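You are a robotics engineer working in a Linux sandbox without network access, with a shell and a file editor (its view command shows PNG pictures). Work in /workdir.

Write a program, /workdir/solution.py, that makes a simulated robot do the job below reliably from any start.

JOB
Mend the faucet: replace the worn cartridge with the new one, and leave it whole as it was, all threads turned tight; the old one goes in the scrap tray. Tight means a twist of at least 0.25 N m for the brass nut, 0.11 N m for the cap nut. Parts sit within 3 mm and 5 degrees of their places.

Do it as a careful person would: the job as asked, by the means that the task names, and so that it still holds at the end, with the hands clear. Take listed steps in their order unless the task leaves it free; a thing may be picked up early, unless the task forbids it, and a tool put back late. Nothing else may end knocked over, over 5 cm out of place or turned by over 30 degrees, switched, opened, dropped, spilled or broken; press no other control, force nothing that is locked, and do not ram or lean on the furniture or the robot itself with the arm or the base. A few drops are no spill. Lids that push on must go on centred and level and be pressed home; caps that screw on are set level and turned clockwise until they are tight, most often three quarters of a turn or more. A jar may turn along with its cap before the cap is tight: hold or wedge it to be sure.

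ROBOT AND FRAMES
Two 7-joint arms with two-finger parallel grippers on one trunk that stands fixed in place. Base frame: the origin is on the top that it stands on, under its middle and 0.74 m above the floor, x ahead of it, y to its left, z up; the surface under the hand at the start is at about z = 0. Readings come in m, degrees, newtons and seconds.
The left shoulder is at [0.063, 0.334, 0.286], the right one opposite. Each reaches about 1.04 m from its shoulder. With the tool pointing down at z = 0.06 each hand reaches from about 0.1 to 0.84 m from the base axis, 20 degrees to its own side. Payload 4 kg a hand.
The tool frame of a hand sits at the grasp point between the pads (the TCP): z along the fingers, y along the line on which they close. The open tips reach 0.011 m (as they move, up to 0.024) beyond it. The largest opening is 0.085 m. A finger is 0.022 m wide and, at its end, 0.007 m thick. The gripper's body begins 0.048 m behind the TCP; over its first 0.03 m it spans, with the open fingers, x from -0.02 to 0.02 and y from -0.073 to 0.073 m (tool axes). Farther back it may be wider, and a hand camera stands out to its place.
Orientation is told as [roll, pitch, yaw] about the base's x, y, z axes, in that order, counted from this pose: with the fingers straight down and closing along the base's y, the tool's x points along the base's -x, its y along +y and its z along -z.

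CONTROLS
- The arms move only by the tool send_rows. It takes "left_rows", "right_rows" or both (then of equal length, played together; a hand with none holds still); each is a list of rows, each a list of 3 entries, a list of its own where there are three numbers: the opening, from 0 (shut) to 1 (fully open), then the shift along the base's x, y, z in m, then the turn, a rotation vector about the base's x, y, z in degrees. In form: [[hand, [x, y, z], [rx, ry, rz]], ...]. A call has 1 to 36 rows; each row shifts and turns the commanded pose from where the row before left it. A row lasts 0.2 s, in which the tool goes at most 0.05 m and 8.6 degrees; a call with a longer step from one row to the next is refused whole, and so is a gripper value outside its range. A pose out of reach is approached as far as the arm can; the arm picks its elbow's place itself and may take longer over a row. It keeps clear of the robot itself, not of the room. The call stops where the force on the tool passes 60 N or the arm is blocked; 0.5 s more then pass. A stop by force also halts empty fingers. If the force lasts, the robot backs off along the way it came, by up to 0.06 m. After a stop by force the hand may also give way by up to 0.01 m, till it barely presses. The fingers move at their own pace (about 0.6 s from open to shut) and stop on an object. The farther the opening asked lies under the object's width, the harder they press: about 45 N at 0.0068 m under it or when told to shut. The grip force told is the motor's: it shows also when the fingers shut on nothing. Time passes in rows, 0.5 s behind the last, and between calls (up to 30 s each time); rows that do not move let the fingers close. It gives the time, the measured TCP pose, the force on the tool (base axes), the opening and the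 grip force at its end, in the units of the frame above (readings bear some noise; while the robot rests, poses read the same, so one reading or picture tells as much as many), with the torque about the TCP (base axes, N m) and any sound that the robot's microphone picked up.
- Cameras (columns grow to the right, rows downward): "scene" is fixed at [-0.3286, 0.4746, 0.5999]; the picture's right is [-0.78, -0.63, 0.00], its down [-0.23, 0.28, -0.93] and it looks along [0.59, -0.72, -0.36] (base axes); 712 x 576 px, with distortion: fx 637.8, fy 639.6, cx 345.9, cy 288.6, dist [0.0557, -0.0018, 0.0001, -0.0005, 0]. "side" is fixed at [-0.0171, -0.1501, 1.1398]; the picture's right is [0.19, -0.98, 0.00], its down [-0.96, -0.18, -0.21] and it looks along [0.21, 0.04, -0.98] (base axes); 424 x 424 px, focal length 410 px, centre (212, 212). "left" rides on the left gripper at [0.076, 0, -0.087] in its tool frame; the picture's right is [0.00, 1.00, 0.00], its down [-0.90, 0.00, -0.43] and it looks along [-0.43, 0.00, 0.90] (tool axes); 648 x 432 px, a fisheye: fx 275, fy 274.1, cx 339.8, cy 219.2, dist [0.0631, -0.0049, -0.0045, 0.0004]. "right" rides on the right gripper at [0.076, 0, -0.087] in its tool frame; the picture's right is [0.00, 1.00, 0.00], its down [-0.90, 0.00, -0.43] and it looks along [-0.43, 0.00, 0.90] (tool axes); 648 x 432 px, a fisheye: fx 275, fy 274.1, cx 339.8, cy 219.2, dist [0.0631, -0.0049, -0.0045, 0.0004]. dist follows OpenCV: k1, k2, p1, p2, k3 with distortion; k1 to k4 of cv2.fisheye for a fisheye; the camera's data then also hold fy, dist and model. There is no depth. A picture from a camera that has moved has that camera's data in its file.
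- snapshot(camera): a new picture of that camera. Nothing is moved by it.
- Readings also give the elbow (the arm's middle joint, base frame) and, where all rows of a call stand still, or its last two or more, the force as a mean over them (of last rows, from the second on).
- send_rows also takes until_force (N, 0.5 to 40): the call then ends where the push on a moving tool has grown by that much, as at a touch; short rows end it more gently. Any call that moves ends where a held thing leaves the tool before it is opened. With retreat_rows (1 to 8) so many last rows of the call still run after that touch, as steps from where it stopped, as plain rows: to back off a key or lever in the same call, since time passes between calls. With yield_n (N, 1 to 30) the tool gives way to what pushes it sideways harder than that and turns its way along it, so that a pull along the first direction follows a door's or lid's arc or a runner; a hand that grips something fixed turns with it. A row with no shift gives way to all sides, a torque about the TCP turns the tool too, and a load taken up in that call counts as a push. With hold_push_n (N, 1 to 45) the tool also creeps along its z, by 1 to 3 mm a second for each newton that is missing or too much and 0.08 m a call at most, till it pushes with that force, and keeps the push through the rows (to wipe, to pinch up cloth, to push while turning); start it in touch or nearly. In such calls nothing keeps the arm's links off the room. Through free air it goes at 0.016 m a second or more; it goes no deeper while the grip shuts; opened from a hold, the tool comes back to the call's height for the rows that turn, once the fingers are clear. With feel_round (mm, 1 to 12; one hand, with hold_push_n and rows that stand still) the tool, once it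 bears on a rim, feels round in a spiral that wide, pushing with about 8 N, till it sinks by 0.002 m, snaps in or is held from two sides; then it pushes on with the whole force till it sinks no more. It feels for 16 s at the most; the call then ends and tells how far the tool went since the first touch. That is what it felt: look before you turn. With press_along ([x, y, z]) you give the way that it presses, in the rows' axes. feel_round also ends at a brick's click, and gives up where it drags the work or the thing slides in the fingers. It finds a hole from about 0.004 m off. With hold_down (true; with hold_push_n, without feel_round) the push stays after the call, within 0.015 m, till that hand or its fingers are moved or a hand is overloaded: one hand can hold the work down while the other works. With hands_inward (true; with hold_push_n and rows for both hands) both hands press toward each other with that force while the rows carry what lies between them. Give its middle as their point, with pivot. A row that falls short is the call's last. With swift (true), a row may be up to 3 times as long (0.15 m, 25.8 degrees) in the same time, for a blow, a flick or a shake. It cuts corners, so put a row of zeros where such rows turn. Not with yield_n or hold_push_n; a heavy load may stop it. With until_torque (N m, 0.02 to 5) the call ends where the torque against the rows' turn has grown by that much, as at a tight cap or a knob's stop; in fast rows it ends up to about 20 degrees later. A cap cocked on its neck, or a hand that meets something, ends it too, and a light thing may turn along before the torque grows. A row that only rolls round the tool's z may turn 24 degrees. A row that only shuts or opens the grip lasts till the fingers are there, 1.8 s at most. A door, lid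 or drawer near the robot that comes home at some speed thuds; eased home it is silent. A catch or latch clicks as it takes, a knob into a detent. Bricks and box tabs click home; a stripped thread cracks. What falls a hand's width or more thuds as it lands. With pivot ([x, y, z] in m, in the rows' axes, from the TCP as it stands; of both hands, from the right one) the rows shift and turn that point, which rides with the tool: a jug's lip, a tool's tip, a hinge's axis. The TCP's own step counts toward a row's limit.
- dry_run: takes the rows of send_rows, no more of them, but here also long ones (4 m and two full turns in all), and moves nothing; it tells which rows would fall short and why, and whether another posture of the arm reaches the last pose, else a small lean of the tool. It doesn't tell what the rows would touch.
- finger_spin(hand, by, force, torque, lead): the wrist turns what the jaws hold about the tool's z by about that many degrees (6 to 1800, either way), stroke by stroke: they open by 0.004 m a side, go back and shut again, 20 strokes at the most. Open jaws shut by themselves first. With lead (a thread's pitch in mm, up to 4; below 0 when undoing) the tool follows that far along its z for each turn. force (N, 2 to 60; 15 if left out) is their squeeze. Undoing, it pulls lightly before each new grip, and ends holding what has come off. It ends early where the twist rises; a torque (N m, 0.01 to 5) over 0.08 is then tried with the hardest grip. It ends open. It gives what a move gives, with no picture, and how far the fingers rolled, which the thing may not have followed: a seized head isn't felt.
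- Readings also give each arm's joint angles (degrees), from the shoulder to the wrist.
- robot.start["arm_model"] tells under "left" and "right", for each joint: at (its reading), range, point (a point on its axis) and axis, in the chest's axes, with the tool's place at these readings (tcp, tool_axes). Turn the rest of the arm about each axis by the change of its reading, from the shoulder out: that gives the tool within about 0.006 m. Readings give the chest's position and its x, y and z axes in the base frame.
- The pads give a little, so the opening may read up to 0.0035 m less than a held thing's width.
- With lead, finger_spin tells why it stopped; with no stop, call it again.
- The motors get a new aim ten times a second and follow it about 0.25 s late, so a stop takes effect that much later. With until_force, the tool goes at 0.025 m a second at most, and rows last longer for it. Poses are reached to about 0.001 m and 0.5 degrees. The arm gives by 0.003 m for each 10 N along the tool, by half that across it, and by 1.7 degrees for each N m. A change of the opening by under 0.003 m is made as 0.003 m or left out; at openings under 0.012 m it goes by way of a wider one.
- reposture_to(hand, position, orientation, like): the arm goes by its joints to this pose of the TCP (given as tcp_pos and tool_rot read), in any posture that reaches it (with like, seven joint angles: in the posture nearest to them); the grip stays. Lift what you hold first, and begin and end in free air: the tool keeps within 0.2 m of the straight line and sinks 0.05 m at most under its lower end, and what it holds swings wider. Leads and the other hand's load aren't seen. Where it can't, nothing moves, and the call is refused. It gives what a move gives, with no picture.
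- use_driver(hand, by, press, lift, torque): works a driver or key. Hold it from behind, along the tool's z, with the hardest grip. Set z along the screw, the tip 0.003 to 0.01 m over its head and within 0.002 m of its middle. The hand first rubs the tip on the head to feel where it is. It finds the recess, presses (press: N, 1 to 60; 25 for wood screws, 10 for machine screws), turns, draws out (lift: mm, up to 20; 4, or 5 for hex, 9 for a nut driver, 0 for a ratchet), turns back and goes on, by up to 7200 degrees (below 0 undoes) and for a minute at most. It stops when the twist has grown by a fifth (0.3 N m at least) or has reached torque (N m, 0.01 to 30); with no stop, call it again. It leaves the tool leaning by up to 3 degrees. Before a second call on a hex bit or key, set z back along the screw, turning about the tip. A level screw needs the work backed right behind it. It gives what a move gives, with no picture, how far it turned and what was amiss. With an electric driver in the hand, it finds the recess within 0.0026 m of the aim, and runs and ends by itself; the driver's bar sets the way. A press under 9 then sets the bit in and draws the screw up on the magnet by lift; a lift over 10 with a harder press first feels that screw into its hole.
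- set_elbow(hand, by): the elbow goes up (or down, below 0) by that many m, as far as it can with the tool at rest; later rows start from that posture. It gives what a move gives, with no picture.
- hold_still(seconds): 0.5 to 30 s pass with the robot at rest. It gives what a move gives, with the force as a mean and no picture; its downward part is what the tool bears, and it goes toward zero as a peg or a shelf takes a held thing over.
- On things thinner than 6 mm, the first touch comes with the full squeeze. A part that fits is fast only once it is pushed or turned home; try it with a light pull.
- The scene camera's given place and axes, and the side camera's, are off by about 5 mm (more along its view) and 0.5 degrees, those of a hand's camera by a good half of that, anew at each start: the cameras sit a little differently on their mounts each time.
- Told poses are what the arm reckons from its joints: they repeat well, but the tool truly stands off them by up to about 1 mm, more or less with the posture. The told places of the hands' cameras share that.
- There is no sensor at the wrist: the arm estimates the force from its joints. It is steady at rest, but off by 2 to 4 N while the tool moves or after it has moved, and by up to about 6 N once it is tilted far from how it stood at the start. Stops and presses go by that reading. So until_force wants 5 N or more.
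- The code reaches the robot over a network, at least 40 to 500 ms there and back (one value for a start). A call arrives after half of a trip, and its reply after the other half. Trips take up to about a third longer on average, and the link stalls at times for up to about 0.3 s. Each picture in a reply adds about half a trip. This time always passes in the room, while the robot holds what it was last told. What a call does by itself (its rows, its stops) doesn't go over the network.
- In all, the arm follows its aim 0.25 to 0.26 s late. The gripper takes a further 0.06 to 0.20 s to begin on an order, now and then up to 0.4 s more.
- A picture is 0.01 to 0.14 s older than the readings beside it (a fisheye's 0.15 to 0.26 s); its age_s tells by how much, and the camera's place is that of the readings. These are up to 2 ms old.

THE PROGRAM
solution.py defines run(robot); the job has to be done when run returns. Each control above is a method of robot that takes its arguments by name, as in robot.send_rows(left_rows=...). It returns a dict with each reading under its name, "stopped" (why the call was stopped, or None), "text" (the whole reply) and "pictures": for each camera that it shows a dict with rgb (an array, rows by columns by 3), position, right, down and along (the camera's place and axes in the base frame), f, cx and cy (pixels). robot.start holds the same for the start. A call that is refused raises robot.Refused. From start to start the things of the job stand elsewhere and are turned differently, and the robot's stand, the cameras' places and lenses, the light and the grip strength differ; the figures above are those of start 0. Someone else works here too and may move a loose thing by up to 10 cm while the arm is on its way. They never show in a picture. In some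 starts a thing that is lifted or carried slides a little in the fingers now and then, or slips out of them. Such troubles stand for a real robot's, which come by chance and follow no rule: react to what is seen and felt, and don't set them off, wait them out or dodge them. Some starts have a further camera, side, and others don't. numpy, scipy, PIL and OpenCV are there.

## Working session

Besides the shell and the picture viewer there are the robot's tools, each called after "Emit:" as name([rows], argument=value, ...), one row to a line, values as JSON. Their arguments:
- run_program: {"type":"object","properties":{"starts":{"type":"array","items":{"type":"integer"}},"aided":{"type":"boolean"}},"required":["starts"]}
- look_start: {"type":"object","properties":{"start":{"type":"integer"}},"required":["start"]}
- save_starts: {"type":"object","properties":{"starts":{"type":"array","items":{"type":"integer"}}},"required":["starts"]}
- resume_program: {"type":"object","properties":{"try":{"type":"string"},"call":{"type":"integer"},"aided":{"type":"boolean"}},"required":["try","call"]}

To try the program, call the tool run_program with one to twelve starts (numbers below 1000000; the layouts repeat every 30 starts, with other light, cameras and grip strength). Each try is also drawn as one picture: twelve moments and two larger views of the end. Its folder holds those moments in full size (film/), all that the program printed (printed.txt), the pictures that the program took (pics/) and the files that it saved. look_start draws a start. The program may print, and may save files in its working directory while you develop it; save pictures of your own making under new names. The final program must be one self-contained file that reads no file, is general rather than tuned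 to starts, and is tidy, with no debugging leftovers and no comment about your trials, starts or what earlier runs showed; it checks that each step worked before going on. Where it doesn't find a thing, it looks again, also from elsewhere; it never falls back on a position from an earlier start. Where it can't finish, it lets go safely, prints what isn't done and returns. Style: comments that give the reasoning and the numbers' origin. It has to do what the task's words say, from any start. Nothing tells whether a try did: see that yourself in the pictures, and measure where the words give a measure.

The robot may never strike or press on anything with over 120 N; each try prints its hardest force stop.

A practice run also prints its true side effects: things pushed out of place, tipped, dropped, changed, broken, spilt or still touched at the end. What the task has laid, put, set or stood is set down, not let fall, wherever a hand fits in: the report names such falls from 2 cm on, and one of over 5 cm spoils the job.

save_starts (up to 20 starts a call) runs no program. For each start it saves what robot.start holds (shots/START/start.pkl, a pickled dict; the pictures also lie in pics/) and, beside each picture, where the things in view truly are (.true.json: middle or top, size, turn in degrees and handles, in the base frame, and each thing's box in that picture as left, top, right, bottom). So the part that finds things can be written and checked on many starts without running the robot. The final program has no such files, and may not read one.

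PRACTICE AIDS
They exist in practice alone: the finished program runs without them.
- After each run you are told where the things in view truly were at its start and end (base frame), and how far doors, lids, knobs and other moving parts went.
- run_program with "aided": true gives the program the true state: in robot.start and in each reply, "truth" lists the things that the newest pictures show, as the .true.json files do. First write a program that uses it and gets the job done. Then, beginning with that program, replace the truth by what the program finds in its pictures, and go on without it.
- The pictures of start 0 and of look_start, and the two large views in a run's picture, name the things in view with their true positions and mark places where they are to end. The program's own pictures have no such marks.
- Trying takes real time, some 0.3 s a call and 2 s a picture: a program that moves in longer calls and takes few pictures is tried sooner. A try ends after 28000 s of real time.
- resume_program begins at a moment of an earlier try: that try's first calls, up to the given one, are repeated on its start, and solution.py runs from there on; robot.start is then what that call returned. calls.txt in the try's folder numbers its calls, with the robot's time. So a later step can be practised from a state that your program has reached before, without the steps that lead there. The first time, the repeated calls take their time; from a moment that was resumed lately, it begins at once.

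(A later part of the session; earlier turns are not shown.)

```bash
cd /workdir; cat src/20_sight.py src/30_parts.py
```

```text
# ---------------------------------------------------------------------------
# Pictures from a hand's camera
# ---------------------------------------------------------------------------

FINE, COARSE = 1.0, 2.0  # blurs in pixels, for searches in steps of about one pixel and of three


def grid(half, cell):
    """Points on a level rectangle round the origin, rows along y."""
    x, y = np.meshgrid(*[np.arange(-round(h / cell), round(h / cell) + 1) * cell for h in half])
    return np.stack([x, y, np.zeros_like(x)], -1)


def circle(radius, count):
    angles = np.linspace(0, 2 * np.pi, count, endpoint=False)
    return radius * np.c_[np.cos(angles), np.sin(angles), np.zeros(count)]


def moved(pose, change):
    """The pose shifted along and turned about its own axes."""
    return pose @ frame(change[:3], turned(change[3:]))


def sampled(image, pixels):
    """The image between its pixels; 0 outside."""
    return ndimage.map_coordinates(image, [pixels[..., 1], pixels[..., 0]], order=1)


def told_place(picture):
    axes = Rotation.from_matrix(np.c_[picture["right"], picture["down"], picture["along"]])
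    return frame(picture["position"], axes.as_matrix())


class View:
    """One picture, with the tool's pose and the gap between the fingers as they were."""

    def __init__(self, picture, tool, gap, mount):
        self.lens, self.tool, self.gap = picture, tool, gap
        self.mount = mount  # the camera's pose in the tool's frame; all its views share it
        self.rgb = picture["rgb"].astype(np.float32)
        # On a root scale an edge between two blacks counts as much as one between two greys.
        self.tones = np.sqrt(cv2.GaussianBlur(self.rgb, (0, 0), 0.6) + 8)

    @property
    def camera(self):
        return self.tool @ self.mount

    def remounted(self, change):
        view = copy.copy(self)
        view.mount = moved(self.mount, change)
        return view

    def project(self, points):
        camera, lens = self.camera, self.lens
        x, y, z = np.moveaxis((points - camera[:3, 3]) @ camera[:3, :3], -1, 0)
        out = np.hypot(x, y) + 1e-12
        angle = np.minimum(np.arctan2(out, z), 1.5)
        scale = angle * np.polyval([*lens["dist"][::-1], 1], angle ** 2) / out
        return np.stack([lens["cx"] + lens["f"] * scale * x, lens["cy"] + lens["fy"] * scale * y], -1)

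    def pixel_at(self, point):
        """How wide a pixel is at a point."""
        return np.linalg.norm(self.camera[:3, 3] - point) / self.lens["f"]

    def shows(self, points):
        """Whether points lie in the picture and aren't behind the gripper."""
        pixels = self.project(points)
        shown = ((pixels > 4) & (pixels < np.subtract(self.rgb.shape[1::-1], 5))).all(-1)
        shown &= np.hypot(pixels[..., 0] - self.lens["cx"], pixels[..., 1] - self.lens["cy"]) < 1.16 * self.lens["f"]
        to_tool = np.linalg.inv(self.tool)
        eye = placed(to_tool, self.camera[:3, 3])
        rays = placed(to_tool, points) - eye
        rays[..., 1] = np.abs(rays[..., 1]) + 1e-9  # the gripper's halves mirror each other
        eye[1] = 0.0
        pad, tip = self.gap / 2, tip_reach(self.gap)
        for box in (([-0.012, pad - 0.0005, -0.05], [0.012, pad + 0.017, tip + 0.001]),  # finger
                    ([-0.021, pad - 0.002, -0.09], [0.021, pad + 0.042, tip - 0.042]),  # its links
                    ([-0.04, 0.0, -0.12], [0.035, 0.07, -0.063])):  # body
            low, high = ((np.array(corner) - eye) / rays for corner in box)
            shown &= np.minimum(low, high).max(-1) > np.minimum(np.maximum(low, high).min(-1), 1)
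        return shown

    def is_behind(self, balls, points):
        """Whether points lie in line with any of the balls."""
        eye = self.camera[:3, 3]
        spans = np.arctan2(balls[:, 3], np.linalg.norm(balls[:, :3] - eye, axis=1))
        return (unit(points - eye) @ unit(balls[:, :3] - eye).T > np.cos(spans)).any(-1)

    def colours(self, pixels, image=None):
        image = self.rgb if image is None else image
        return np.stack([sampled(image[..., k], pixels) for k in range(3)], -1)

    def edge_ways(self):
        """For each blur and pixel: the direction across the edge there, as a doubled angle, short where it is faint."""
        down, right = np.gradient(self.tones, axis=(0, 1))
        slope = right + 1j * down
        way, power = (slope ** 2).sum(-1), (np.abs(slope) ** 2).sum(-1)
        return {blur: ndimage.gaussian_filter(way, blur) / (ndimage.gaussian_filter(power, blur) + 0.2 ** 2)
                for blur in (FINE, COARSE)}

    def roughness(self):
        """Per pixel: by what share the brightness changes to the next."""
        return np.hypot(*np.gradient(cv2.GaussianBlur(np.log(self.rgb.mean(-1) + 10), (0, 0), 1.2)))

    def tints(self):
        """Per pixel: the logarithm of its colour against the bench's, which takes out light and colour cast."""
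        below = (grid((0.25, 0.25), 0.01) + self.tool[:3, 3] * [1, 1, 0]).reshape(-1, 3)
        pixels = self.project(below[self.shows(below)])
        plain = sampled(self.roughness, pixels) < 0.02
        bench = np.median(self.colours(pixels[plain]) if plain.any() else self.rgb.reshape(-1, 3), 0)
        return np.log((cv2.GaussianBlur(self.rgb, (0, 0), 1.2) + 10) / (bench + 10))

    def bare(self):
        """Per pixel: 1 on wide, plain stretches of the bench's colour, in light or shade."""
        brightness = self.tints.mean(-1)
        plain = (np.ptp(self.tints, axis=-1) < 0.09) & (np.abs(brightness + 0.1) < 0.45) & (self.roughness < 0.022)
        disc = cv2.getStructuringElement(cv2.MORPH_ELLIPSE, (7, 7))
        stretches, _ = ndimage.label(cv2.erode(plain.astype(np.uint8), disc))
        wide = (np.bincount(stretches.ravel()) > 2500)[stretches] & (stretches > 0)
        return cv2.dilate(wide.astype(np.float32), disc)

    def is_bare(self, points):
        return sampled(self.bare, self.project(points)) > 0.5

    def has_changed(self, before, points):
        """Whether the points look other than in an earlier view from the same pose."""
        leeway = np.ones((5, 5), np.uint8)  # poses repeat to half a degree, which is two pixels

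        def excess(a, b):
            return np.maximum(a - cv2.dilate(b, leeway), cv2.erode(b, leeway) - a).max(-1)

        change = np.maximum(excess(self.tints, before.tints), excess(before.tints, self.tints))
        return sampled(change, self.project(points)) > 0.12

    def tinted(self, tint, points):
        """Whether the picture has that tint at the points."""
        return tint(*np.moveaxis(self.colours(self.project(points), self.tints), -1, 0)) & self.shows(points)

    def edge_fit(self, points, ways, blur):
        """For each point: 1 if a clear edge runs through it along its way, -1 if one runs across."""
        here = self.project(points)
        along = (self.project(points + 1e-4 * ways) - here) @ [1, 1j]
        pixels = np.clip(np.round(here), 0, np.subtract(self.rgb.shape[1::-1], 1)).astype(int)
        return -(self.edge_ways[blur][pixels[..., 1], pixels[..., 0]] * along.conj() / along).real

    def edge_offsets(self, pixels, normals, reach):
        """For each pixel: how far along its normal the likeliest edge lies, and how clear it is (0 to 1)."""
        steps = np.arange(-reach - 1, reach + 1.01, 0.5)
        across = pixels[:, None] + steps[:, None] * normals[:, None]
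        along = normals[:, None, ::-1] * [1, -1]
        profile = np.mean([self.colours(across + k * along, self.tones) for k in (-1, 0, 1)], 0)
        slope = np.linalg.norm(profile[:, 2:] - profile[:, :-2], axis=-1)
        before, here, after, steps = slope[:, :-2], slope[:, 1:-1], slope[:, 2:], steps[2:-2]
        clear = here ** 2 / (here ** 2 + 0.3 ** 2) * ((here >= before) & (here > after))  # grain stays under 0.2
        best = np.argmax(clear * here ** 0.3 * np.exp(-(steps / reach) ** 2), 1)
        before, here, after, clear = (a[np.arange(len(best)), best] for a in (before, here, after, clear))
        return steps[best] + 0.25 * (after - before) / np.maximum(2 * here - before - after, 1e-6), clear


class Eye:
    """A hand's camera."""

    def __init__(self, arm):
        self.arm = arm
        self.mount = np.linalg.inv(arm.pose) @ told_place(arm.robot.start["pictures"][arm.side])
        self.offsets = [self.mount[:3, 3].copy()]
        self.view = None  # the newest

    def look(self):
        picture = self.arm.robot.snapshot(camera=self.arm.side)["pictures"][self.arm.side]
        # The camera's told place is a second reading of the tool's, so their mean is steadier than either.
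        tool = self.arm.pose
        self.offsets.append(placed(np.linalg.inv(tool), picture["position"]))
        tool = tool @ frame((self.offsets[-1] - np.mean(self.offsets, 0)) / 2)
        self.view = View(picture, tool, self.arm.read("opening"), self.mount)
        return self.view


SPOKES, RAY_STEPS = circle(1, 48), np.geomspace(0.001, 0.2, 60)


class Shape:
    """The edges that a thing shows, in its own frame.

    drums: (radius, bottom, top, bore) of the upright tubes that it is made of,
    rings: (radius, height) of the circles that show on it, or (radius, height, x, y),
    flanks: for how many of the drums, from the first, the outline counts too,
    bar: two opposite corners of a bar that stands out along x.
    """

    def __init__(self, drums, rings, flanks=1, bar=None):
        self.drums, self.rings, self.flanks, self.bar = drums, rings, flanks, bar

    def lines(self, eye):
        """The ends of the straight edges, as seen from the eye."""
        lines = []
        for radius, bottom, top, _ in self.drums[:self.flanks]:
            graze = np.degrees(np.arccos(min(radius / np.hypot(*eye[:2]), 1)))
            for side in (-1, 1):
                foot = turned((bearing(eye) + side * graze) * UP)[:, 0] * radius
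                lines.append((foot + bottom * UP, foot + top * UP))
        if self.bar:
            (root, end), sides, levels = np.transpose(self.bar)
            lines += [([root, y, z], [end, y, z]) for y in sides for z in levels]
            lines += [([end, sides[0], z], [end, sides[1], z]) for z in levels]
        return np.array(lines, float)

    def edges(self, view, pose, most=1000):
        """Points on the edges that are turned to the view, and the edges' directions there."""
        eye = placed(np.linalg.inv(pose), view.camera[:3, 3])
        points, ways = [], []
        for radius, z, x, y in ((*ring, 0, 0)[:4] for ring in self.rings):
            points.append(radius * SPOKES + [x, y, z])
            ways.append(SPOKES[:, [1, 0, 2]] * [-1, 1, 0])
        for start, end in self.lines(eye):
            seen_length = np.linalg.norm(end - start) * np.sin(np.radians(angle_between(end - start, eye)))
            points.append(np.linspace(start, end, int(2.5 + seen_length / 0.0025))[1:-1])
            ways.append(np.tile(unit(end - start), (len(points[-1]), 1)))
        points, ways = (a[::1 + len(a) // most] for a in (np.vstack(points), np.vstack(ways)))
        rays = points[:, None] + RAY_STEPS[:, None] * unit(eye - points)[:, None]
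        out, height = np.hypot(rays[..., 0], rays[..., 1]), rays[..., 2]
        inside = ((rays > self.bar[0]) & (rays < self.bar[1])).all(-1) if self.bar else False
        for radius, bottom, top, bore in self.drums:
            inside = inside | (out < radius - 0.0001) & (out >= bore) & (height > bottom) & (height < top)
        return points[~inside.any(1)], ways[~inside.any(1)]


def matches(view, shape, pose, shifts, blur=FINE):
    """How well the shape's edges fit the picture (1 at best) for each of the shifts of its pose."""
    points, ways = shape.edges(view, pose, most=int(160 / blur))
    fits = view.edge_fit(placed(pose, points) + shifts[:, None], ways @ pose[:3, :3].T, blur)
    return fits.mean(1)


def sought(view, shape, pose, within):
    """The pose shifted, level, to where the shape's edges fit best, and how well they fit there."""
    shifts = grid((within, within), view.pixel_at(pose[:3, 3])).reshape(-1, 3)
    fits = matches(view, shape, pose, shifts)
    return shifted(pose, shifts[fits.argmax()]), fits.max()


def align(scene, spread, reaches):
    """Fits numbers so that the edges of known shapes lie on those in the pictures.

    scene(numbers) lists (view, shape, pose); the numbers are expected within
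    spread of 0. Edges are sought within each of the reaches (pixels) in turn.
    Returns the numbers and, for each entry of the scene, the share of its edges that was found.
    """
    spread = np.array(spread, float)
    scaled = np.zeros(len(spread))
    for reach in reaches:
        entries = scene(scaled * spread)
        edges = [shape.edges(view, pose) for view, shape, pose in entries]

        def pixels(numbers, slide=0.0):
            return np.vstack([view.project(placed(pose, points + slide * ways))
                              for (view, _, pose), (points, ways) in zip(scene(numbers * spread), edges)])

        here = pixels(scaled)
        normals = unit((pixels(scaled, 1e-4) - here)[:, ::-1] * [1, -1])
        cuts = np.cumsum([len(points) for points, _ in edges])[:-1]
        offsets, clear = np.hstack([view.edge_offsets(p, n, reach) for (view, _, _), p, n
                                    in zip(entries, np.split(here, cuts), np.split(normals, cuts))])
        shown = np.hstack([view.shows(placed(pose, points)) for (view, _, pose), (points, _) in zip(entries, edges)])
        clear *= shown
        slopes = np.stack([((pixels(scaled + 1e-3 * one) - here) * normals).sum(1) / 1e-3
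                           for one in np.eye(len(spread))], 1)
        step = np.zeros(len(spread))
        for leeway in reach * np.array([1, 0.6, 0.4, 0.3, 0.25, 0.25]):
            weights = clear / (1 + ((offsets - slopes @ step) / leeway) ** 2) ** 2
            weighed = slopes.T * weights
            step = np.linalg.solve(weighed @ slopes + np.eye(len(spread)), weighed @ offsets - scaled)
        scaled = scaled + step
    found = clear * (np.abs(offsets - slopes @ step) < 0.8)
    # Hidden edges don't count against a shape, unless they are most of it.
    return scaled * spread, [f.sum() / max(s.sum(), len(s) / 2) for f, s in zip(np.split(found, cuts), np.split(shown, cuts))]


# ---------------------------------------------------------------------------
# The faucet and its parts
#
# Sizes were measured with the fingers and the hand's camera. A part's frame
# has its origin in the middle of its foot and z up its axis; the faucet's lies
# on the bench under that axis, with x along spout and handle.
# ---------------------------------------------------------------------------

def black(red, green, blue):
    return np.maximum(red, np.maximum(green, blue)) < -0.35


def yellow(red, green, blue):
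    return (green - blue > 0.3) & (red - green < 0.45) & (red > -0.3)


def bright_blue(red, green, blue):
    return (blue - red > 0.55) & (blue > -0.55)


def bright_red(red, green, blue):
    return (red - green > 0.65) & (green - blue < 0.3)


def drab(red, green, blue):
    return ~(bright_blue(red, green, blue) | bright_red(red, green, blue))


def colourless(red, green, blue):
    return drab(red, green, blue) & ~yellow(red, green, blue)


@dataclass(eq=False)
class Part:
    name: str
    width: float  # where the fingers take it
    height: float
    pinch: float  # the height of the grip's middle above its foot
    low: float  # the fingertips stay this far above its foot
    seat: float  # the height of its foot in the whole faucet
    rest: float  # how far above its seat it rests before it is turned or pressed home
    snag: float  # the highest that its foot is when it can catch on something on the way down
    shape: Shape
    balls: list  # (x, y, z, radius) of balls that stand for its bulk
    tint: object  # its colour
    lies: list  # the turns from upright with which it can come to rest
    lean: int  # let go leaning back so far, some 10 degrees short of toppling, it rights itself
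    pitch: float = 0.0  # of its thread
    tight: float = 0.0  # the twist that its thread needs
    press_gap: float = 0.0  # the gap at which the fingertips press it home

    def grasp(self, yaw, tilt=0.0):
        """The tool's pose in the part's frame."""
        return pinching(self.pinch * UP, self.pinch - self.low, self.width, yaw, tilt)

    def is_round(self, pose):
        """Whether a turn about the vertical leaves it looking the same."""
        return self.shape.bar is None and abs(pose[2, 2]) > 0.99

    def lies_like(self, pose):
        """Its lies with the same side up as at that pose."""
        return [lie for lie in self.lies if abs(lie[2, 2] - pose[2, 2]) < 0.5]

    def grip_across(self, pose):
        """The level line along which the fingers shut on it when it has fallen, and its width there."""
        if abs(pose[2, 1]) > 0.5:  # a lever on its side: only the hub's faces are free
            return pose[:3, 2], self.height
        return pose[:3, 1], 2 * self.radius

    def resting(self, rotation):
        """Its pose with that turn, on a level top and with its waist over the origin."""
        rise, slope = rotation[2, 2], np.hypot(*rotation[2, :2])
        lowest = min(z * rise - radius * slope for radius, z in self.shape.rings)
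        return at_height(frame(-rotation @ self.waist, rotation), -lowest)

    @property
    def radius(self):
        return self.shape.drums[0][0]

    @property
    def waist(self):
        """The middle of its widest drum."""
        return np.mean(self.shape.drums[0][1:3]) * UP


ANY_LIE = UPRIGHT, ON_SIDE, UPSIDE_DOWN = [turned([0, angle, 0]) for angle in (0, -90, -180)]
# A lever is nearly in balance on its hub; it also lies tipped forward, on the end of its handle.
LEVER_LIES = [UPRIGHT, turned([0, 11, 0]), UPSIDE_DOWN] + [turned([0, 7, 0]) @ turned([x, 0, 0]) for x in (-90, 90)]

CARTRIDGE = [(0.0172, 0, 0.044, 0), (0.0126, 0.044, 0.062, 0), (0.0049, 0.062, 0.088, 0), (0.0034, 0.088, 0.099, 0)]
CARTRIDGE_RINGS = [(0.0172, 0), (0.017, 0.0442), (0.0127, 0.0442), (0.0126, 0.062)]
CARTRIDGE_BALLS = [(0, 0, 0.012, 0.018), (0, 0, 0.035, 0.018), (0, 0, 0.055, 0.013), (0, 0, 0.075, 0.007),
                   (0, 0, 0.093, 0.007)]

CAP = Part("cap nut", 0.027, 0.015, pinch=0.008, low=0.002, seat=0.189, rest=0.0045, snag=0.2,
           shape=Shape([(0.0127, 0, 0.0118, 0), (0.0105, 0, 0.0147, 0)],
                       [(0.0106, 0.0148), (0.0127, 0.0119), (0.0132, 0), (0.0034, 0)]),
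           balls=[(0, 0, 0.005, 0.014)], tint=black, lies=ANY_LIE, lean=40, pitch=0.001, tight=0.11)
LEVER = Part("lever", 0.040, 0.026, pinch=0.013, low=0.003, seat=0.163, rest=0.0015, snag=0.2,
             shape=Shape([(0.0195, 0, 0.026, 0)], [(0.0196, 0.0261), (0.0056, 0.026), (0.02, 0), (0.0083, 0)],
                         bar=([0.021, -0.0076, 0.0155], [0.095, 0.0076, 0.0225])),
             balls=[(0, 0, 0.01, 0.021)] + [(x, 0, 0.017, 0.01) for x in (0.033, 0.051, 0.069, 0.087)],
             tint=colourless, lies=LEVER_LIES, lean=60, press_gap=0.018)
DOME = Part("dome", 0.055, 0.032, pinch=0.012, low=0.004, seat=0.129, rest=0.0013, snag=0.162,
            shape=Shape([(0.027, 0, 0.018, 0.023), (0.0245, 0.018, 0.026, 0.02), (0.02, 0.026, 0.031, 0.015)],
                        [(0.0274, 0), (0.0133, 0.0322)], flanks=0),
            balls=[(0, 0, 0.008, 0.028)], tint=colourless, lies=ANY_LIE, lean=45, press_gap=0.028)
NUT = Part("brass nut", 0.047, 0.018, pinch=0.009, low=0.002, seat=0.130, rest=0.0043, snag=0.162,
           shape=Shape([(0.0235, 0, 0.0178, 0.0211), (0.0235, 0.015, 0.0178, 0.0132)],
                       [(0.0236, 0.0178), (0.0131, 0.018), (0.0237, 0), (0.021, 0), (0.0131, 0.0149)]),
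           balls=[(0, 0, 0.003, 0.024)], tint=yellow, lies=ANY_LIE, lean=50, pitch=0.0015, tight=0.25)
WORN = Part("worn cartridge", 0.025, 0.1, pinch=0.056, low=0.048, seat=0.098, rest=0.0, snag=0.142,
            shape=Shape(CARTRIDGE, CARTRIDGE_RINGS, flanks=4),
            balls=CARTRIDGE_BALLS, tint=drab, lies=[UPRIGHT, ON_SIDE], lean=10)
NEW = Part("new cartridge", 0.025, 0.1, pinch=0.056, low=0.048, seat=0.098, rest=0.0, snag=0.142,
           shape=Shape(CARTRIDGE, CARTRIDGE_RINGS + [(0.0171, 0.0068)], flanks=4),
           balls=CARTRIDGE_BALLS, tint=bright_blue, lies=[UPRIGHT, ON_SIDE], lean=10)

THREAD = 1080  # both nuts have three turns from first bite to seat

# The faucet stands on a slab of 0.22 by 0.14 m with a dark screw in each corner.
SLAB_TOP = 0.03
SCREWS = np.array([[x, y, SLAB_TOP] for x in (-0.055, 0.135) for y in (-0.055, 0.055)])
SLAB = Shape([(0.028, SLAB_TOP, 0.16, 0), (0.021, 0.16, 0.204, 0)], [(0.004, z, x, y) for x, y, z in SCREWS], flanks=0)
# The cap's foot merges with its own image in the chrome, and the cap hides the lever's hole.
SEATED_CAP = Shape(CAP.shape.drums, CAP.shape.rings[:2], flanks=0)
CAPPED_LEVER = Shape([(0.0135, 0.026, 0.041, 0), *LEVER.shape.drums], [(0.0195, 0.026)], 0, LEVER.shape.bar)

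TRAY_HALF, TRAY_RIM, TRAY_FLOOR = (0.065, 0.055), 0.032, 0.004
```

```bash
cd /workdir; cat src/35_find.py src/40_bench.py
```

```text
# ---------------------------------------------------------------------------
# Finding things
# ---------------------------------------------------------------------------

def bench_points(cell, z=0.0):
    """All that the arm can reach of the bench, and a little more."""
    return grid((0.45, 0.72), cell) + [0.35, -0.16, z]


def peak(scores, points):
    """The highest score and its point."""
    return scores.max(), points.reshape(-1, 3)[scores.argmax()]


def find_faucet(views):
    """The faucet's likeliest frame, to about 5 mm, and a score: 0.15 or more for the faucet, half that for anything else.

    It is where four dark dots lie like the slab's screws, with bare bench all
    round them and something black at the height of the cap.
    """
    cell = 0.002
    points = grid((0.3, 0.5), cell) + [0.32, -0.05, 0]

    def at(image, offset):
        return cv2.warpAffine(image, np.float32([[1, 0, -offset[0] / cell], [0, 1, -offset[1] / cell]]),
                              image.shape[::-1])

    dots, cap, bare = (np.zeros(points.shape[:2], np.float32) for _ in range(3))
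    for view in views:
        level = points + SLAB_TOP * UP
        grey = cv2.GaussianBlur(sampled(view.rgb.mean(-1), view.project(level)) + 5, (0, 0), 0.8)
        around = np.sort([at(grey, offset) for offset in circle(0.009, 12)], 0)[1]
        darker = np.clip(1 - grey / (around + 1), 0, 0.4) * view.shows(level)
        dots += ndimage.gaussian_filter(ndimage.maximum_filter(darker, 4), 1) / len(views)
        dark = ndimage.minimum_filter(view.tinted(black, points + 0.2 * UP), 5)
        cap += ndimage.maximum_filter(dark, 7) / len(views)
        bare = np.maximum(bare, sampled(view.bare, view.project(points)) * view.shows(points))
    margin = [[0.04 + 0.15 * x, 0.11 * y, 0] for x in (-1, 0, 1) for y in (-1, 0, 1) if x or y]
    found = []
    for yaw in range(0, 360, 2):
        turn = turned(yaw * UP)
        screws = np.mean([np.sqrt(at(dots, turn @ screw)) for screw in SCREWS], 0) ** 2
        free = np.mean([at(bare, turn @ spot) for spot in margin], 0)
        found.append((*peak(screws * np.sqrt(cap) * free * (1 - bare), points), turn))
    score, position, turn = max(found, key=first)
    return frame(position, turn), score


def calibrate(views, faucet):
    """Sets the views' camera mount right and returns the faucet's exact frame, or None.

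    The views go round the faucet. A wrong mount makes screws and cap wander
    with the hand; with the right one they stand still.
    """
    mount, marks = views[0].mount, []
    for view in views:
        slab, _ = max((sought(view, SLAB, moved(faucet, [0, 0, 0, 0, 0, yaw]), 0.016) for yaw in range(-4, 5)),
                      key=second)
        cap, _ = sought(view, SEATED_CAP, shifted(faucet, CAP.seat * UP), 0.016)
        marks.append(view.project(np.vstack([placed(slab, SCREWS), placed(cap, CAP.height * UP)])))
    spread = np.array([0.003, 0.003, 0.005, 0.5, 0.5, 0.5, 0.01, 0.01, 3])

    def slab_frame(numbers):
        return moved(faucet, [numbers[6], numbers[7], 0, 0, 0, numbers[8]])

    def misses(numbers):
        points = placed(slab_frame(numbers), np.vstack([SCREWS, (CAP.seat + CAP.height) * UP]))
        pixels = [view.remounted(numbers[:6]).project(points) for view in views]
        return np.r_[np.subtract(pixels, marks).ravel(), numbers / spread]

    numbers = least_squares(misses, np.zeros(9), x_scale=spread, loss="cauchy", f_scale=1.5).x
    mount[:], faucet = moved(mount, numbers[:6]), slab_frame(numbers)

    # The arm's idea of upright is a little off, so the top gets a place of its own: that is where the work is.
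    def top_frame(numbers):
        return slab_frame(numbers) @ frame([numbers[9], numbers[10], 0])

    def scene(numbers):
        top = top_frame(numbers)
        return [(view.remounted(numbers[:6]), shape, pose) for view in views for shape, pose in (
            (SLAB, slab_frame(numbers)), (SEATED_CAP, shifted(top, CAP.seat * UP)),
            (CAPPED_LEVER, shifted(top, LEVER.seat * UP)))]

    numbers, shares = align(scene, [*spread, 0.001, 0.001], (3, 2, 1.5, 1.5))
    mount[:] = moved(mount, numbers[:6])
    return top_frame(numbers) if np.reshape(shares, (-1, 3)).mean(0).min() > 0.3 else None


def find_tray(views):
    """The frame of the red rectangle of the tray's size, or None."""
    cell = 0.004
    points = bench_points(cell, TRAY_RIM)
    red = np.sum([view.tinted(bright_red, points) for view in views], 0)
    shown = np.sum([view.shows(points) for view in views], 0)
    share = (red / np.maximum(shown, min(len(views), 2))).astype(np.float32)
    found = []
    for yaw in range(0, 180, 6):
        outside = (np.abs(grid((0.11, 0.11), cell) @ turned(yaw * UP))[..., :2] - TRAY_HALF).max(-1)
        pattern = ((outside < 0) - 0.5 * ((outside > 0.008) & (outside < 0.03))) / (outside < 0).sum()
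        found.append((*peak(cv2.filter2D(share, -1, pattern), points), turned(yaw * UP)))
    score, position, turn = max(found, key=first)
    return at_height(frame(position, turn), 0) if score > 0.3 else None


def find_blue(views):
    """Roughly where the new cartridge's blue body stands, or None."""
    points = bench_points(0.004, 0.025)
    blue = np.sum([view.tinted(bright_blue, points) for view in views], 0) / len(views)
    score, position = peak(ndimage.gaussian_filter(blue, 2), points)
    return at_height(frame(position), 0) if score > 0.15 else None


def settled(views, part, pose):
    """Refines a rough pose of a part that rests on something level; also scores it, with 1 at best.

    The score is the mean of how many of its edges are found and of how well they run along the picture's.
    """
    def posed(numbers):
        return shifted(spun(pose, numbers[2], placed(pose, part.waist)), [numbers[0], numbers[1], 0])

    numbers, shares = align(lambda numbers: [(view, part.shape, posed(numbers)) for view in views],
                            (0.003, 0.003, 3), (4, 2.5, 1.5, 1.5))
    fits = [matches(view, part.shape, posed(numbers), np.zeros((1, 3)))[0] for view in views]
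    return posed(numbers), np.mean(shares + fits)


def turns_of(part, pose, step):
    """The pose turned about the vertical, in steps that move no point of the part by more than a length."""
    if part.is_round(pose):
        return [pose]
    waist = placed(pose, part.waist)
    extent = max(np.linalg.norm(ball[:2] - waist[:2]) + ball[3] for ball in carried(pose, part.balls))
    return [spun(pose, angle, waist) for angle in np.arange(0, 360, np.degrees(step / extent))]


def guesses(view, part, lie, points):
    """The three likeliest rough poses of a part that lies in that way, with its waist over one of the points."""
    # Within a patch of 0.1 m on one level, the camera sees much the same edges of it.
    patches = np.floor((points - points.min(0)) / [0.1, 0.1, 0.001]) @ [1, 1e2, 1e4]
    found, best = [], []
    for patch in (points[patches == number] for number in np.unique(patches)):
        centre = patch.mean(0)
        for turn in turns_of(part, shifted(part.resting(lie), centre), 4 * view.pixel_at(centre)):
            bulk = carried(turn, part.balls)[:, :3] + (patch - centre)[:, None]
            shifts = (patch - centre)[view.is_bare(bulk).mean(1) < 0.3]
            if len(shifts):
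                fits = matches(view, part.shape, turn, shifts, COARSE)
                found += [(fits[k], shifted(turn, shifts[k])) for k in np.argsort(-fits)[:20]]
    for _, pose in sorted(found, key=first, reverse=True):
        if len(best) < 3 and all(level_distance(pose, other) > 0.008 for other in best):
            best.append(pose)
    return best


def find_loose(views, part, lies, points, before=None):
    """The likeliest pose of a part that rests on one of the points in one of the lies, and its score.

    before is an earlier view from the first one's pose; with it, only what is new since then counts.
    """
    view = views[0]
    body = points[:, None] + circle(0.8 * part.radius, 8) + 0.015 * UP
    likely = view.tinted(part.tint, body) & ~view.is_bare(body)
    if before is not None:
        likely &= view.has_changed(before, body)
    points = points[likely.mean(1) > 0.2]
    if not len(points):
        return None, 0.0
    found = [settled(views, part, sought(view, part.shape, pose, 3 * view.pixel_at(pose[:3, 3]))[0])
             for lie in lies for pose in guesses(view, part, lie, points)]
    return max(found, key=second, default=(None, 0.0))


def find_on_faucet(view, part, faucet):
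    """The likeliest pose of a part on the faucet's axis, home or caught higher up, and its share."""
    home = shifted(faucet, part.seat * UP)
    rises = np.arange(0, part.snag - part.seat, 0.001)[:, None] * UP
    turns = [spun(home, angle, home[:3, 3]) for angle in np.arange(0, 360, 1.5 if part is LEVER else 360)]
    fits = np.array([matches(view, part.shape, turn, rises) for turn in turns])
    turn, rise = np.unravel_index(fits.argmax(), fits.shape)
    pose, share = settled([view], part, shifted(turns[turn], rises[rise]))
    return pose, share * (level_distance(pose, home) < 0.003)


def find_in_hand(view, part, held):
    """The part's likeliest pose in the tool's frame, and its share; held is where it was thought to be.

    The pads centre it and keep it square to them, but it can slide and turn between them.
    """
    pinch = placed(held, part.pinch * UP)

    def posed(numbers):
        slide, drop, swing, spin = numbers
        swung = frame([pinch[0] + slide, 0, pinch[2] + drop], turned([0, swing, 0])) @ frame(-pinch)
        return swung @ held @ frame(rotation=turned(spin * UP))

    found = []
    for drop, swing in ((0, 0), (0.003, 0), (-0.003, 0), (0.006, 0), (0, 5), (0, -5), (0, 10), (0, -10)):
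        start = np.array([0, drop, swing, 0])
        numbers, (share,) = align(lambda n: [(view, part.shape, view.tool @ posed(start + n))],
                                  (0.001, 0.003, 4, 3), (6, 4, 2.5, 1.5, 1.5))
        found.append((share - 0.03 * bool(drop or swing), posed(start + numbers)))
    share, pose = max(found, key=first)
    return pose, share


# ---------------------------------------------------------------------------
# Room on the bench
# ---------------------------------------------------------------------------

def hand_balls(gap):
    """(x, y, z, radius) of balls that stand for the gripper, its camera and the wrist, in the tool's frame."""
    tip = tip_reach(gap)
    half = [(x, gap / 2 + 0.004, tip - 0.005, 0.006) for x in (-0.006, 0.006)]
    half += [(0, gap / 2 + 0.004, tip - 0.016, 0.011), (0, gap / 2 + 0.01, tip - 0.035, 0.017),
             (0, gap / 5 + 0.036, -0.045, 0.022), (0.055, 0.03, -0.155, 0.022), (0.074, 0.012, -0.102, 0.022)]
    middle = [(0, 0, -0.085, 0.042), (0, 0, -0.13, 0.046), (0, 0, -0.19, 0.05), (0, 0, -0.25, 0.05),
              (0.055, 0, -0.11, 0.02), (-0.035, 0, -0.115, 0.025)]
    return np.vstack([half, np.multiply(half, [1, -1, 1, 1]), middle])


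def carried(pose, balls):
    balls = np.asarray(balls, float)
    return np.c_[placed(pose, balls[:, :3]), balls[:, 3]]


def headroom(pose, gap):
    """The height of the hand's lowest point."""
    balls = carried(pose, hand_balls(gap))
    return (balls[:, 2] - balls[:, 3]).min()


def block(pose, top, radius=0.0, half=(0.0, 0.0)):
    """Something that stands on the bench: a rectangle round a level pose, with a rounded margin, up to top."""
    return (*pose[:2, 3], *pose[:2, 0], *half, radius, top)


def distances(blocks, points):
    """From each of the blocks to each of the points."""
    x, y, cos, sin, half_x, half_y, radius, top = np.reshape(blocks, (-1, 8)).T[:, :, None]
    x, y = points[:, 0] - x, points[:, 1] - y
    beside = np.hypot(np.maximum(np.abs(x * cos + y * sin) - half_x, 0),
                      np.maximum(np.abs(y * cos - x * sin) - half_y, 0))
    return np.hypot(np.maximum(beside - radius, 0), np.maximum(points[:, 2] - top, 0))


# The pole between the arms and its foot.
MAST = block(frame([-0.01, 0, 0]), 2.0, 0.045, (0.055, 0))


class Bench:
    """Where the job's things are, and where there is room between them.

    Whatever was never seen to be bare bench and is none of the job's things is
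    taken to be as tall as the tallest thing there, the leaflet.
    """

    CELL, TALL, MARGIN = 0.005, 0.27, 0.025

    def __init__(self, faucet, obstacles):
        self.faucet, self.tray = faucet, None
        self.places = {part: self.home(part) for part in (CAP, LEVER, DOME, NUT, WORN)}
        self.obstacles = obstacles
        self.cells = bench_points(self.CELL)
        self.shown, self.bare = np.zeros((2, *self.cells.shape[:2]))
        self.known = np.zeros(self.cells.shape[:2], bool)
        self.to_strange = np.zeros(self.cells.shape[:2])

    def home(self, part):
        return shifted(self.faucet, part.seat * UP)

    def on_faucet(self, pose):
        return level_distance(pose, self.faucet) < 0.01

    def on_slab(self, points):
        return (np.abs(placed(np.linalg.inv(self.faucet), points)[..., :2] - [0.04, 0]) < (0.11, 0.07)).all(-1)

    def in_tray(self, points, margin=0.0):
        return (np.abs(placed(np.linalg.inv(self.tray), points)[..., :2]) < np.subtract(TRAY_HALF, margin)).all(-1)

    def supports(self, part, points, refuted=()):
        """Those of the points where a loose part could be, each set on the bench, the slab or the tray's floor."""
        others = [placed(place, other.waist) for other, place in self.places.items() if other is not part]
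        taken = [block(frame(point), 1.0) for point in (self.faucet[:3, 3], *others, *refuted)]
        points = points[(self.from_strange(points) > -0.03) & (distances(taken, points).min(0) > 0.02)]
        return np.c_[points[:, :2], SLAB_TOP * self.on_slab(points) + TRAY_FLOOR * self.in_tray(points)]

    def other_changes(self, part):
        """Balls round what has changed since the start, but for that part: the faucet's head and the other parts."""
        places = [(other, place) for other, place in self.places.items() if other is not part]
        places += [(other, self.home(other)) for other in (CAP, LEVER, DOME, WORN)]
        return np.vstack([carried(place, other.balls) for other, place in places]) + [0, 0, 0, 0.008]

    def blocks(self, without=None, at_faucet=False):
        """The known things but for one part; the faucet itself is left out for work on it."""
        blocks = [MAST, *self.obstacles]
        if not at_faucet:
            blocks += [block(self.faucet @ frame([0.04, 0, 0]), SLAB_TOP, half=(0.11, 0.07)),
                       block(self.faucet, 0.142, 0.029),
                       block(self.faucet @ frame([0.075, 0, 0]), 0.13, 0.014, (0.075, 0))]  # the spout
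        if self.tray is not None:
            x, y = TRAY_HALF
            for side in (-1, 1):
                blocks += [block(self.tray @ frame([side * x, 0, 0]), TRAY_RIM, half=(0, y)),
                           block(self.tray @ frame([0, side * y, 0]), TRAY_RIM, half=(x, 0))]
        for part, place in self.places.items():
            if part is not without and not (at_faucet and self.on_faucet(place)):
                blocks += [block(frame(ball[:3]), ball[2] + ball[3], ball[3]) for ball in carried(place, part.balls)]
        return blocks

    def note(self, *views):
        """Takes in what the views show of the bare bench."""
        for view in views:
            shown = view.shows(self.cells)
            self.shown += shown
            self.bare += shown & (sampled(view.bare, view.project(self.cells)) > 0.5)
        cells = self.cells.reshape(-1, 3)
        known = distances(self.blocks(), cells).min(0) < self.MARGIN  # with their shadows
        if self.tray is not None:
            known |= self.in_tray(cells)
        self.known |= known.reshape(self.known.shape)
        strange = (self.bare < np.maximum(2, 0.2 * self.shown)) & ~self.known
        strange = ndimage.binary_opening(strange, np.ones((4, 4)))  # specks under 2 cm are stains and shadows
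        strange[[0, -1]] = strange[:, [0, -1]] = True
        self.to_strange = self.CELL * (ndimage.distance_transform_edt(~strange)
                                       - ndimage.distance_transform_edt(strange))

    def from_strange(self, points):
        """How far the points are from anything strange; below 0 within it."""
        beside = sampled(self.to_strange, (points[:, :2] - self.cells[0, 0, :2]) / self.CELL)
        above = points[:, 2] - self.TALL
        return np.hypot(np.maximum(beside, 0), np.maximum(above, 0)) + np.minimum(np.maximum(beside, above), 0)

    def crowding(self, blocks, hand, load=np.empty((0, 4))):
        """A cost that grows as balls come within the margin of things; 1 or more where the hand meets a known one."""
        balls = np.vstack([hand, load])
        gaps = np.vstack([distances(blocks, balls), self.from_strange(balls).clip(0)]) - balls[:, 3]
        cost = (np.maximum(self.MARGIN - gaps.min(1), 0) ** 2).sum() / self.MARGIN
        meets = gaps[:, :len(hand)].min(1) < -0.004  # the balls are a little fatter than the hand
        return cost + meets[:-1].any() + 0.2 * meets[-1]

    def free_spot(self, part, shoulder, nearest=0.33, farthest=0.55, room=0.14):
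        """A place for a part, near the faucet and with room round it, at that distance from the shoulder.

        By default the hand can still come straight down on it after it has been moved by 0.1 m.
        """
        points = self.cells[::2, ::2].reshape(-1, 3)
        x, y, _ = (points - shoulder).T
        points = points[(np.hypot(x, y) > nearest) & (np.hypot(x, y) < farthest) & (np.abs(bearing((x, y))) < 68)]
        blocks, strange = np.array(self.blocks(part)), self.from_strange(points)
        apart = distances(blocks, points)
        from_any = np.minimum(apart.min(0), strange) * ~self.in_tray(points)
        from_tall = np.minimum(apart[blocks[:, -1] > 0.045].min(0), strange)
        way = np.linalg.norm(points - self.faucet[:3, 3], axis=1)
        return frame(peak(np.minimum(from_tall, room) + 1.5 * np.minimum(from_any, 0.08) - 0.15 * way, points)[1])
```

```bash
cd /workdir; sed -n 1,330p src/50_job.py
```

```text
# ---------------------------------------------------------------------------
# The job
# ---------------------------------------------------------------------------

TRAVEL = 0.245  # at this height of the TCP, fingers and load pass over the faucet, ...
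OVERHEAD = 0.36  # ... at this one over the leaflet too
LOOKOUT = 0.33  # empty fingers pass over everything
STROKE = 286.0  # the wrist's roll, with 30 degrees to spare at each end


def all_round(pose):
    return [spun(pose, yaw, pose[:3, 3]) for yaw in range(0, 360, 15)]


def alike(part, pose):
    """The poses at which a part looks the same."""
    return all_round(pose) if part.is_round(pose) else [pose]


class Job:
    def __init__(self, robot):
        self.robot = robot
        self.arm, self.idle_arm = Arm(robot, "right"), Arm(robot, "left")
        self.eye = Eye(self.arm)
        self.bench = None
        self.first_views = []  # of the bench as it was at first
        self.part = self.held = None  # what was last gripped, and its pose in the tool's frame
        self.undone = set()  # the nuts that have been off their threads

    # ----- Getting about -----

    def cost(self, pose, blocks, gap, load=np.empty((0, 4))):
        """How awkward a pose of the tool is; 1 or more if the arm can't take it."""
        posture = self.arm.posture(pose)
        if posture is None or distances(MAST, np.linspace(*posture[1], 6)).min() < 0.055:  # the forearm's radius
            return 1.0
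        if headroom(pose, gap) < -0.003:
            return 1.0
        return self.bench.crowding(blocks, carried(pose, hand_balls(gap)), carried(pose, load))

    def straight_above(self, pose):
        """The fingers-down pose over a pose, at the height for travel."""
        return self.arm.rolled(at_height(pose, TRAVEL)[:3, 3], self.arm.roll_of(pose))

    def easiest(self, part, places, held):
        """The least cost, and the tool's pose for it, of having the part in hand at one of the places."""
        arm, inverse, gap = self.arm, np.linalg.inv(held), part.width + 0.022
        at_faucet = self.bench.on_faucet(places[0])
        blocks, load, roll_now = self.bench.blocks(part, at_faucet), carried(held, part.balls), arm.roll_of(arm.aim)
        best = (1.0, None)
        for pose in (place @ inverse for place in places):
            roll = arm.roll_of(pose)
            if (-90 if part.pitch and at_faucet else -150) <= roll <= 150:  # a nut needs room for its first turn
                cost = 0.0003 * angle_between(pose[:3, 2], -UP) + 0.00001 * abs(roll - roll_now)
                if cost < best[0]:
                    cost += self.cost(pose, blocks, gap, load)
                if cost < best[0] and self.cost(at_height(pose, TRAVEL), blocks, gap) < 1:
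                    best = (cost, pose)
        return best

    def travel(self, goal):
        """Rises, crosses the bench and stops above the goal, at the height for travel."""
        arm = self.arm
        arm.rise(TRAVEL, step=0.03)
        arm.keep_elbow_up()
        part = self.part if arm.holding else None
        blocks = self.bench.blocks(part, at_faucet=True)
        load = carried(self.held, part.balls) if part else np.empty((0, 4))

        def in_front(pose):  # of the arms' columns and the mast
            return shifted(pose, [max(0.26 - pose[0, 3], 0), 0, 0])

        def cost(route):
            rows = [pose for a, b in zip([arm.aim] + route, route) for pose in arm.path(a, b)]
            return 0.001 * len(route) + sum(self.cost(pose, blocks, arm.gap, load) + 0.0002 for pose in rows)

        end = at_height(goal, max(goal[2, 3], TRAVEL))
        routes = [[end], [in_front(arm.aim), in_front(end), end],
                  [self.straight_above(arm.aim), self.straight_above(end), end]]
        routes += [[at_height(pose, OVERHEAD) for pose in [arm.aim] + route] + [end] for route in routes]
        for pose in min(routes, key=cost):
            if not np.allclose(pose, arm.aim, atol=0.002):
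                arm.move(pose)

    # ----- Looking -----

    def lookouts(self):
        """Rounds of poses from which the camera sees the whole bench, each round from another side."""
        sides = (-0.45, -0.15, 0.12) if self.arm.aim[1, 3] < -0.15 else (0.12, -0.15, -0.45)
        return [[tool_pose([0.33, y, LOOKOUT], 180) for y in sides],
                [self.arm.rolled([0.3, y - 0.05, LOOKOUT], 90) for y in sides[::-1]],
                [self.arm.rolled([0.42, y - 0.05, LOOKOUT], -90) for y in sides]]

    def look_from(self, pose):
        self.arm.move(pose)
        return self.eye.look()

    def make_ready(self):
        """Puts the left hand out of the way and the right elbow up."""
        for arm, position in ((self.idle_arm, [0.3, 0.44, 0.45]), (self.arm, [0.33, self.arm.aim[1, 3], 0.4])):
            arm.nudge(np.clip(0.4 - arm.aim[2, 3], 0, Arm.STEP))  # a change of posture can dip by 0.05 m
            goal = arm.rolled(position, 0)
            try:
                arm.unfold(goal)
            except self.robot.Refused:
                arm.move(goal)

    def survey(self):
        """Finds faucet, tray and new cartridge, and calibrates the camera on the faucet."""
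        arm, views, faucet = self.arm, self.first_views, None
        self.make_ready()
        for poses in self.lookouts():
            arm.rise(LOOKOUT)
            views += [self.look_from(pose) for pose in poses]
            if faucet is None:
                faucet = self.measure_faucet(views)
            tray, blue = find_tray(views), find_blue(views)
            if not any(found is None for found in (faucet, tray, blue)):
                break
        else:
            raise Trouble("the faucet, the tray or the new cartridge was not found")
        self.bench = Bench(faucet, [block(frame(arm.shoulder), 0.6, 0.05),
                                    block(frame(self.idle_arm.shoulder), 2.0, 0.06),
                                    block(self.idle_arm.aim, 2.0, 0.08)])
        self.bench.tray, self.bench.places[NEW] = tray, blue
        self.bench.note(*views)

    def measure_faucet(self, views):
        """The faucet's exact frame, or None; the views that this takes are added to the list."""
        guess, _ = find_faucet(views)
        views.append(self.look_from(self.arm.rolled(at_height(guess, LOOKOUT)[:3, 3], 60)))
        faucet, score = find_faucet(views)
        if score < 0.08 or level_distance(faucet, guess) > 0.03:
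            return None
        for z, roll in ((0.235, 135), (0.235, 45), (0.235, -45), (0.235, -135), (LOOKOUT, -120)):
            views.append(self.look_from(self.arm.rolled(at_height(faucet, z)[:3, 3], roll)))
        return calibrate(views[-6:], faucet)

    def spots_round(self, view, part, point, within, refuted=()):
        """The points within that distance of a point where a part could rest, three pixels apart."""
        point = point * [1, 1, 0]
        return self.bench.supports(part, point + grid((within, within), 3 * view.pixel_at(point)).reshape(-1, 3), refuted)

    def sight(self, part, place, within):
        """Looks from here for a part that lies as it did at a place, within that distance; its pose or None."""
        view = self.eye.look()
        points = self.spots_round(view, part, placed(place, part.waist), within)
        pose, score = find_loose([view], part, part.lies_like(place), points)
        return pose if score > 0.5 else None

    def examine(self, part, point, within=0.03):
        """Looks closely from two sides at what is near a point; the part's pose if it is that, or None."""
        blocks, views = self.bench.blocks(part), []
        heights = np.linspace(point[2] + max(part.height, part.width) + 0.03, LOOKOUT, 5)
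        aside = frame([-0.03, 0, 0])  # toward the camera, the view is clear of the fingers
        self.arm.gap = WIDEST
        for rolls in ((-120, -90, -60, -30), (30, 60, 90, 120)):
            pose = min((self.lookout_over(point, roll, z) @ aside for roll in rolls for z in heights),
                       key=lambda pose: self.cost(pose, blocks, WIDEST) + 0.1 * pose[2, 3])
            self.travel(pose)
            views.append(self.look_from(pose))
        pose, score = find_loose(views, part, part.lies, self.spots_round(views[0], part, point, within))
        return pose if score > 0.5 else None

    def seen_on_faucet(self, part):
        """Where on the faucet a part is, or None."""
        self.travel(self.grasp_at(part, self.bench.home(part)))
        pose, score = find_on_faucet(self.eye.look(), part, self.bench.faucet)
        return pose if score > 0.55 else None  # the rings of what lies under it score up to 0.5

    def spot_it(self, view, part, before, refuted):
        """Where the waist of a lost part may be in a view from afar, or None.

        Against an earlier view from the same pose, it is what is new, however
        it lies. Without one, only its upright outline is distinct enough.
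        """
        points = self.spots_round(view, part, view.tool[:3, 3], 0.36, refuted)
        points = points[~view.is_behind(self.bench.other_changes(part), points + 0.015 * UP)]
        guess, score = find_loose([view], part, part.lies if before else [UPRIGHT], points, before)
        return placed(guess, part.waist) if score > (0.4 if before else 0.55) else None

    def search(self, part, last):
        """Looks for a part that is not where it should be, first near where it last was, then all over the bench."""
        bench, refuted = self.bench, []
        self.arm.set_gap(WIDEST)
        fell_near_faucet = level_distance(last, bench.faucet) < 0.05
        place = self.seen_on_faucet(part) if fell_near_faucet else None
        if place is not None:
            return place
        again = sorted(self.first_views, key=lambda view: level_distance(view.tool, last) - view.shows(last[:3, 3]))
        others = [self.lookout_over(last[:3, 3], roll, LOOKOUT) for roll in (0, 90)] + sum(self.lookouts()[1:], [])
        for lookout, before in [(view.tool, view) for view in again] + [(pose, None) for pose in others]:
            self.travel(lookout)
            view = self.look_from(lookout)
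            for _ in range(2):
                point = self.spot_it(view, part, before, refuted)
                if point is None:
                    break
                place = self.examine(part, point)
                if place is not None:
                    return place
                refuted.append(point)
        if fell_near_faucet:  # chrome on chrome is hard to see; the grip will tell
            return shifted(bench.home(part), part.rest * UP)
        raise Gone("it is nowhere to be seen")

    def lookout_over(self, point, roll, z):
        """A pose above a point, or as near to that as the upright hand can go."""
        offset = (point - self.arm.shoulder) * [1, 1, 0]
        x, y, _ = self.arm.shoulder + unit(offset) * np.clip(np.linalg.norm(offset), 0.24, 0.58)
        return self.arm.rolled([max(x, 0.18), y, z], roll)

    # ----- Taking hold -----

    def grasp_at(self, part, place, roll=0.0):
        """The upright pose for a part on the faucet; the camera stands over the lever's handle."""
        if part is LEVER:
            return place @ part.grasp(180)
        return self.arm.rolled(placed(place, part.grasp(0)[:3, 3]), roll)

    def plan(self, part, places, targets):
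        """The tool's pose, and the part's in its frame, for the easiest way from one of the places to a target.

        If no one grasp serves at both ends, it is the easiest at the places.
        """
        # The camera sees most of a lever from over its handle.
        yaws = {180: 0, 0: 0.002, 150: 0.004, 210: 0.004, 30: 0.006, -30: 0.006} if part is LEVER else {0: 0}
        best = (2.0, None, None)
        for tilt in sorted(range(-32, 33, 8), key=abs):
            for yaw, extra in yaws.items():
                held = np.linalg.inv(part.grasp(yaw, tilt))
                cost, grasp = self.easiest(part, places, held)
                if grasp is not None and cost + extra < best[0]:
                    cost += extra + self.easiest(part, targets, held)[0]
                    best = min(best, (cost, grasp, held), key=first)
        if best[1] is None:
            raise Gone("the hand can't get at it")
        return best[1:]

    def close_on(self, part, grasp, held, width=None):
        """Comes down round the part from just above it and grips it."""
        if self.arm.lower(grasp, force=10, step=0.005) and self.arm.pose[2, 3] > grasp[2, 3] + 0.004:
            raise Lost("the fingers came down on something")
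        self.arm.grip(width or part.width)
        self.part, self.held = part, held

    def hover(self, part, place, grasp):
        """The grasp's pose, raised till the fingertips clear the part."""
        top = max(z + radius for _, _, z, radius in carried(place, part.balls))
        return at_height(grasp, top + 0.01 + tip_reach(0))

    def take(self, part, targets):
        """Takes a part from wherever it is, upright and in a grasp that suits the targets."""
        arm, bench = self.arm, self.bench
        for _ in range(8):
            place = bench.places[part]
            if bench.on_faucet(place):
                return self.take_off(part, targets)
            if place[2, 2] < 0.5:
                self.turn_over(part)
                continue
            grasp, held = self.plan(part, alike(part, place), targets)
            arm.gap = min(part.width + 0.02, WIDEST)
            self.travel(grasp)
            seen = self.sight(part, place, 0.12)
            bench.places[part] = self.search(part, place) if seen is None else seen
            if seen is None or level_distance(seen, place) > 0.02:
                continue
            bench.note(self.eye.view)
            grasp, held = self.plan(part, alike(part, seen), targets)
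            self.travel(grasp)
            arm.move(self.hover(part, seen, grasp), step=0.03)
            near = self.sight(part, seen, 0.02)
            bench.places[part] = self.search(part, seen) if near is None else near
            if near is None or level_distance(near, seen) > 0.008:
                continue  # it was moved meanwhile
            grasp = near @ np.linalg.inv(seen) @ grasp
            arm.move(self.hover(part, near, grasp))
            return self.close_on(part, grasp, held)
        raise Trouble("it does not stay upright where it was seen")

    def plan_turn(self, part, place, look_ahead=True):
        """For a fallen part: the cost of standing it up, the tool's pose to grip it and the one to let it go in.

        Near the bench the hand tilts by some 60 degrees either way, and not in
        every direction. So a part is let go leaning, to tip upright by itself;
        where that can't be done at once, it is first laid the way that suits.
        """
        spot = self.bench.free_spot(part, self.arm.shoulder, 0.5, 0.6, room=0.25)  # there the wrist bends farthest
        across, width = part.grip_across(place)
        waist, grips = placed(place, part.waist), []
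        room = min(placed(part.resting(place[:3, :3]), part.waist)[2] - 0.002, 0.012)
        for yaw in bearing(across) + np.array([-90, 90]):
            for tilt in range(-54, 67, 12):
                held = np.linalg.inv(pinching(waist, room, width, yaw, tilt)) @ place
                cost, grasp = self.easiest(part, alike(part, place), held)
                if grasp is not None and headroom(grasp, width + 0.02) > 0.002:
                    grips.append((cost, grasp, held))

        def best_to(ends, onward):
            best = (1.0, None, None)
            for taking, grasp, held in grips:
                lowest = min(headroom(ends[0] @ np.linalg.inv(held), gap) for gap in (width, width + 0.02))
                fall = max(0.002 - lowest, 0)
                if fall < 0.019 and taking + onward + 2 * fall < best[0]:
                    leaving, goal = self.easiest(part, [shifted(end, fall * UP) for end in ends], held)
                    best = min(best, (taking + onward + 2 * fall + leaving, grasp, goal), key=first)
            return best

        plans = [best_to(all_round(spot @ part.resting(turned([0, -lean, 0]))), 0.001 * lean)
                 for lean in range(part.lean, -1, -10)]
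        if look_ahead and min(plans, key=first)[0] > 0.15:
            for lie in (lie for lie in part.lies if lie[2, 2] < 0.5):
                for end in all_round(spot @ part.resting(lie))[::3]:
                    if best_to([end], 0)[0] < 1:
                        plans.append(best_to([end], 0.1 + self.plan_turn(part, end, look_ahead=False)[0]))
        return min(plans, key=first)

    def turn_over(self, part):
        """Brings a fallen part upright, or nearer to that, and finds it again."""
        arm, place = self.arm, self.bench.places[part]
        _, grasp, goal = self.plan_turn(part, place)
        if grasp is None:
            raise Gone("the hand can't stand it up as it lies")
        _, width = part.grip_across(place)
        arm.gap = width + 0.02
        self.travel(grasp)
        arm.move(shifted(grasp, 0.05 * UP), step=0.03)
```

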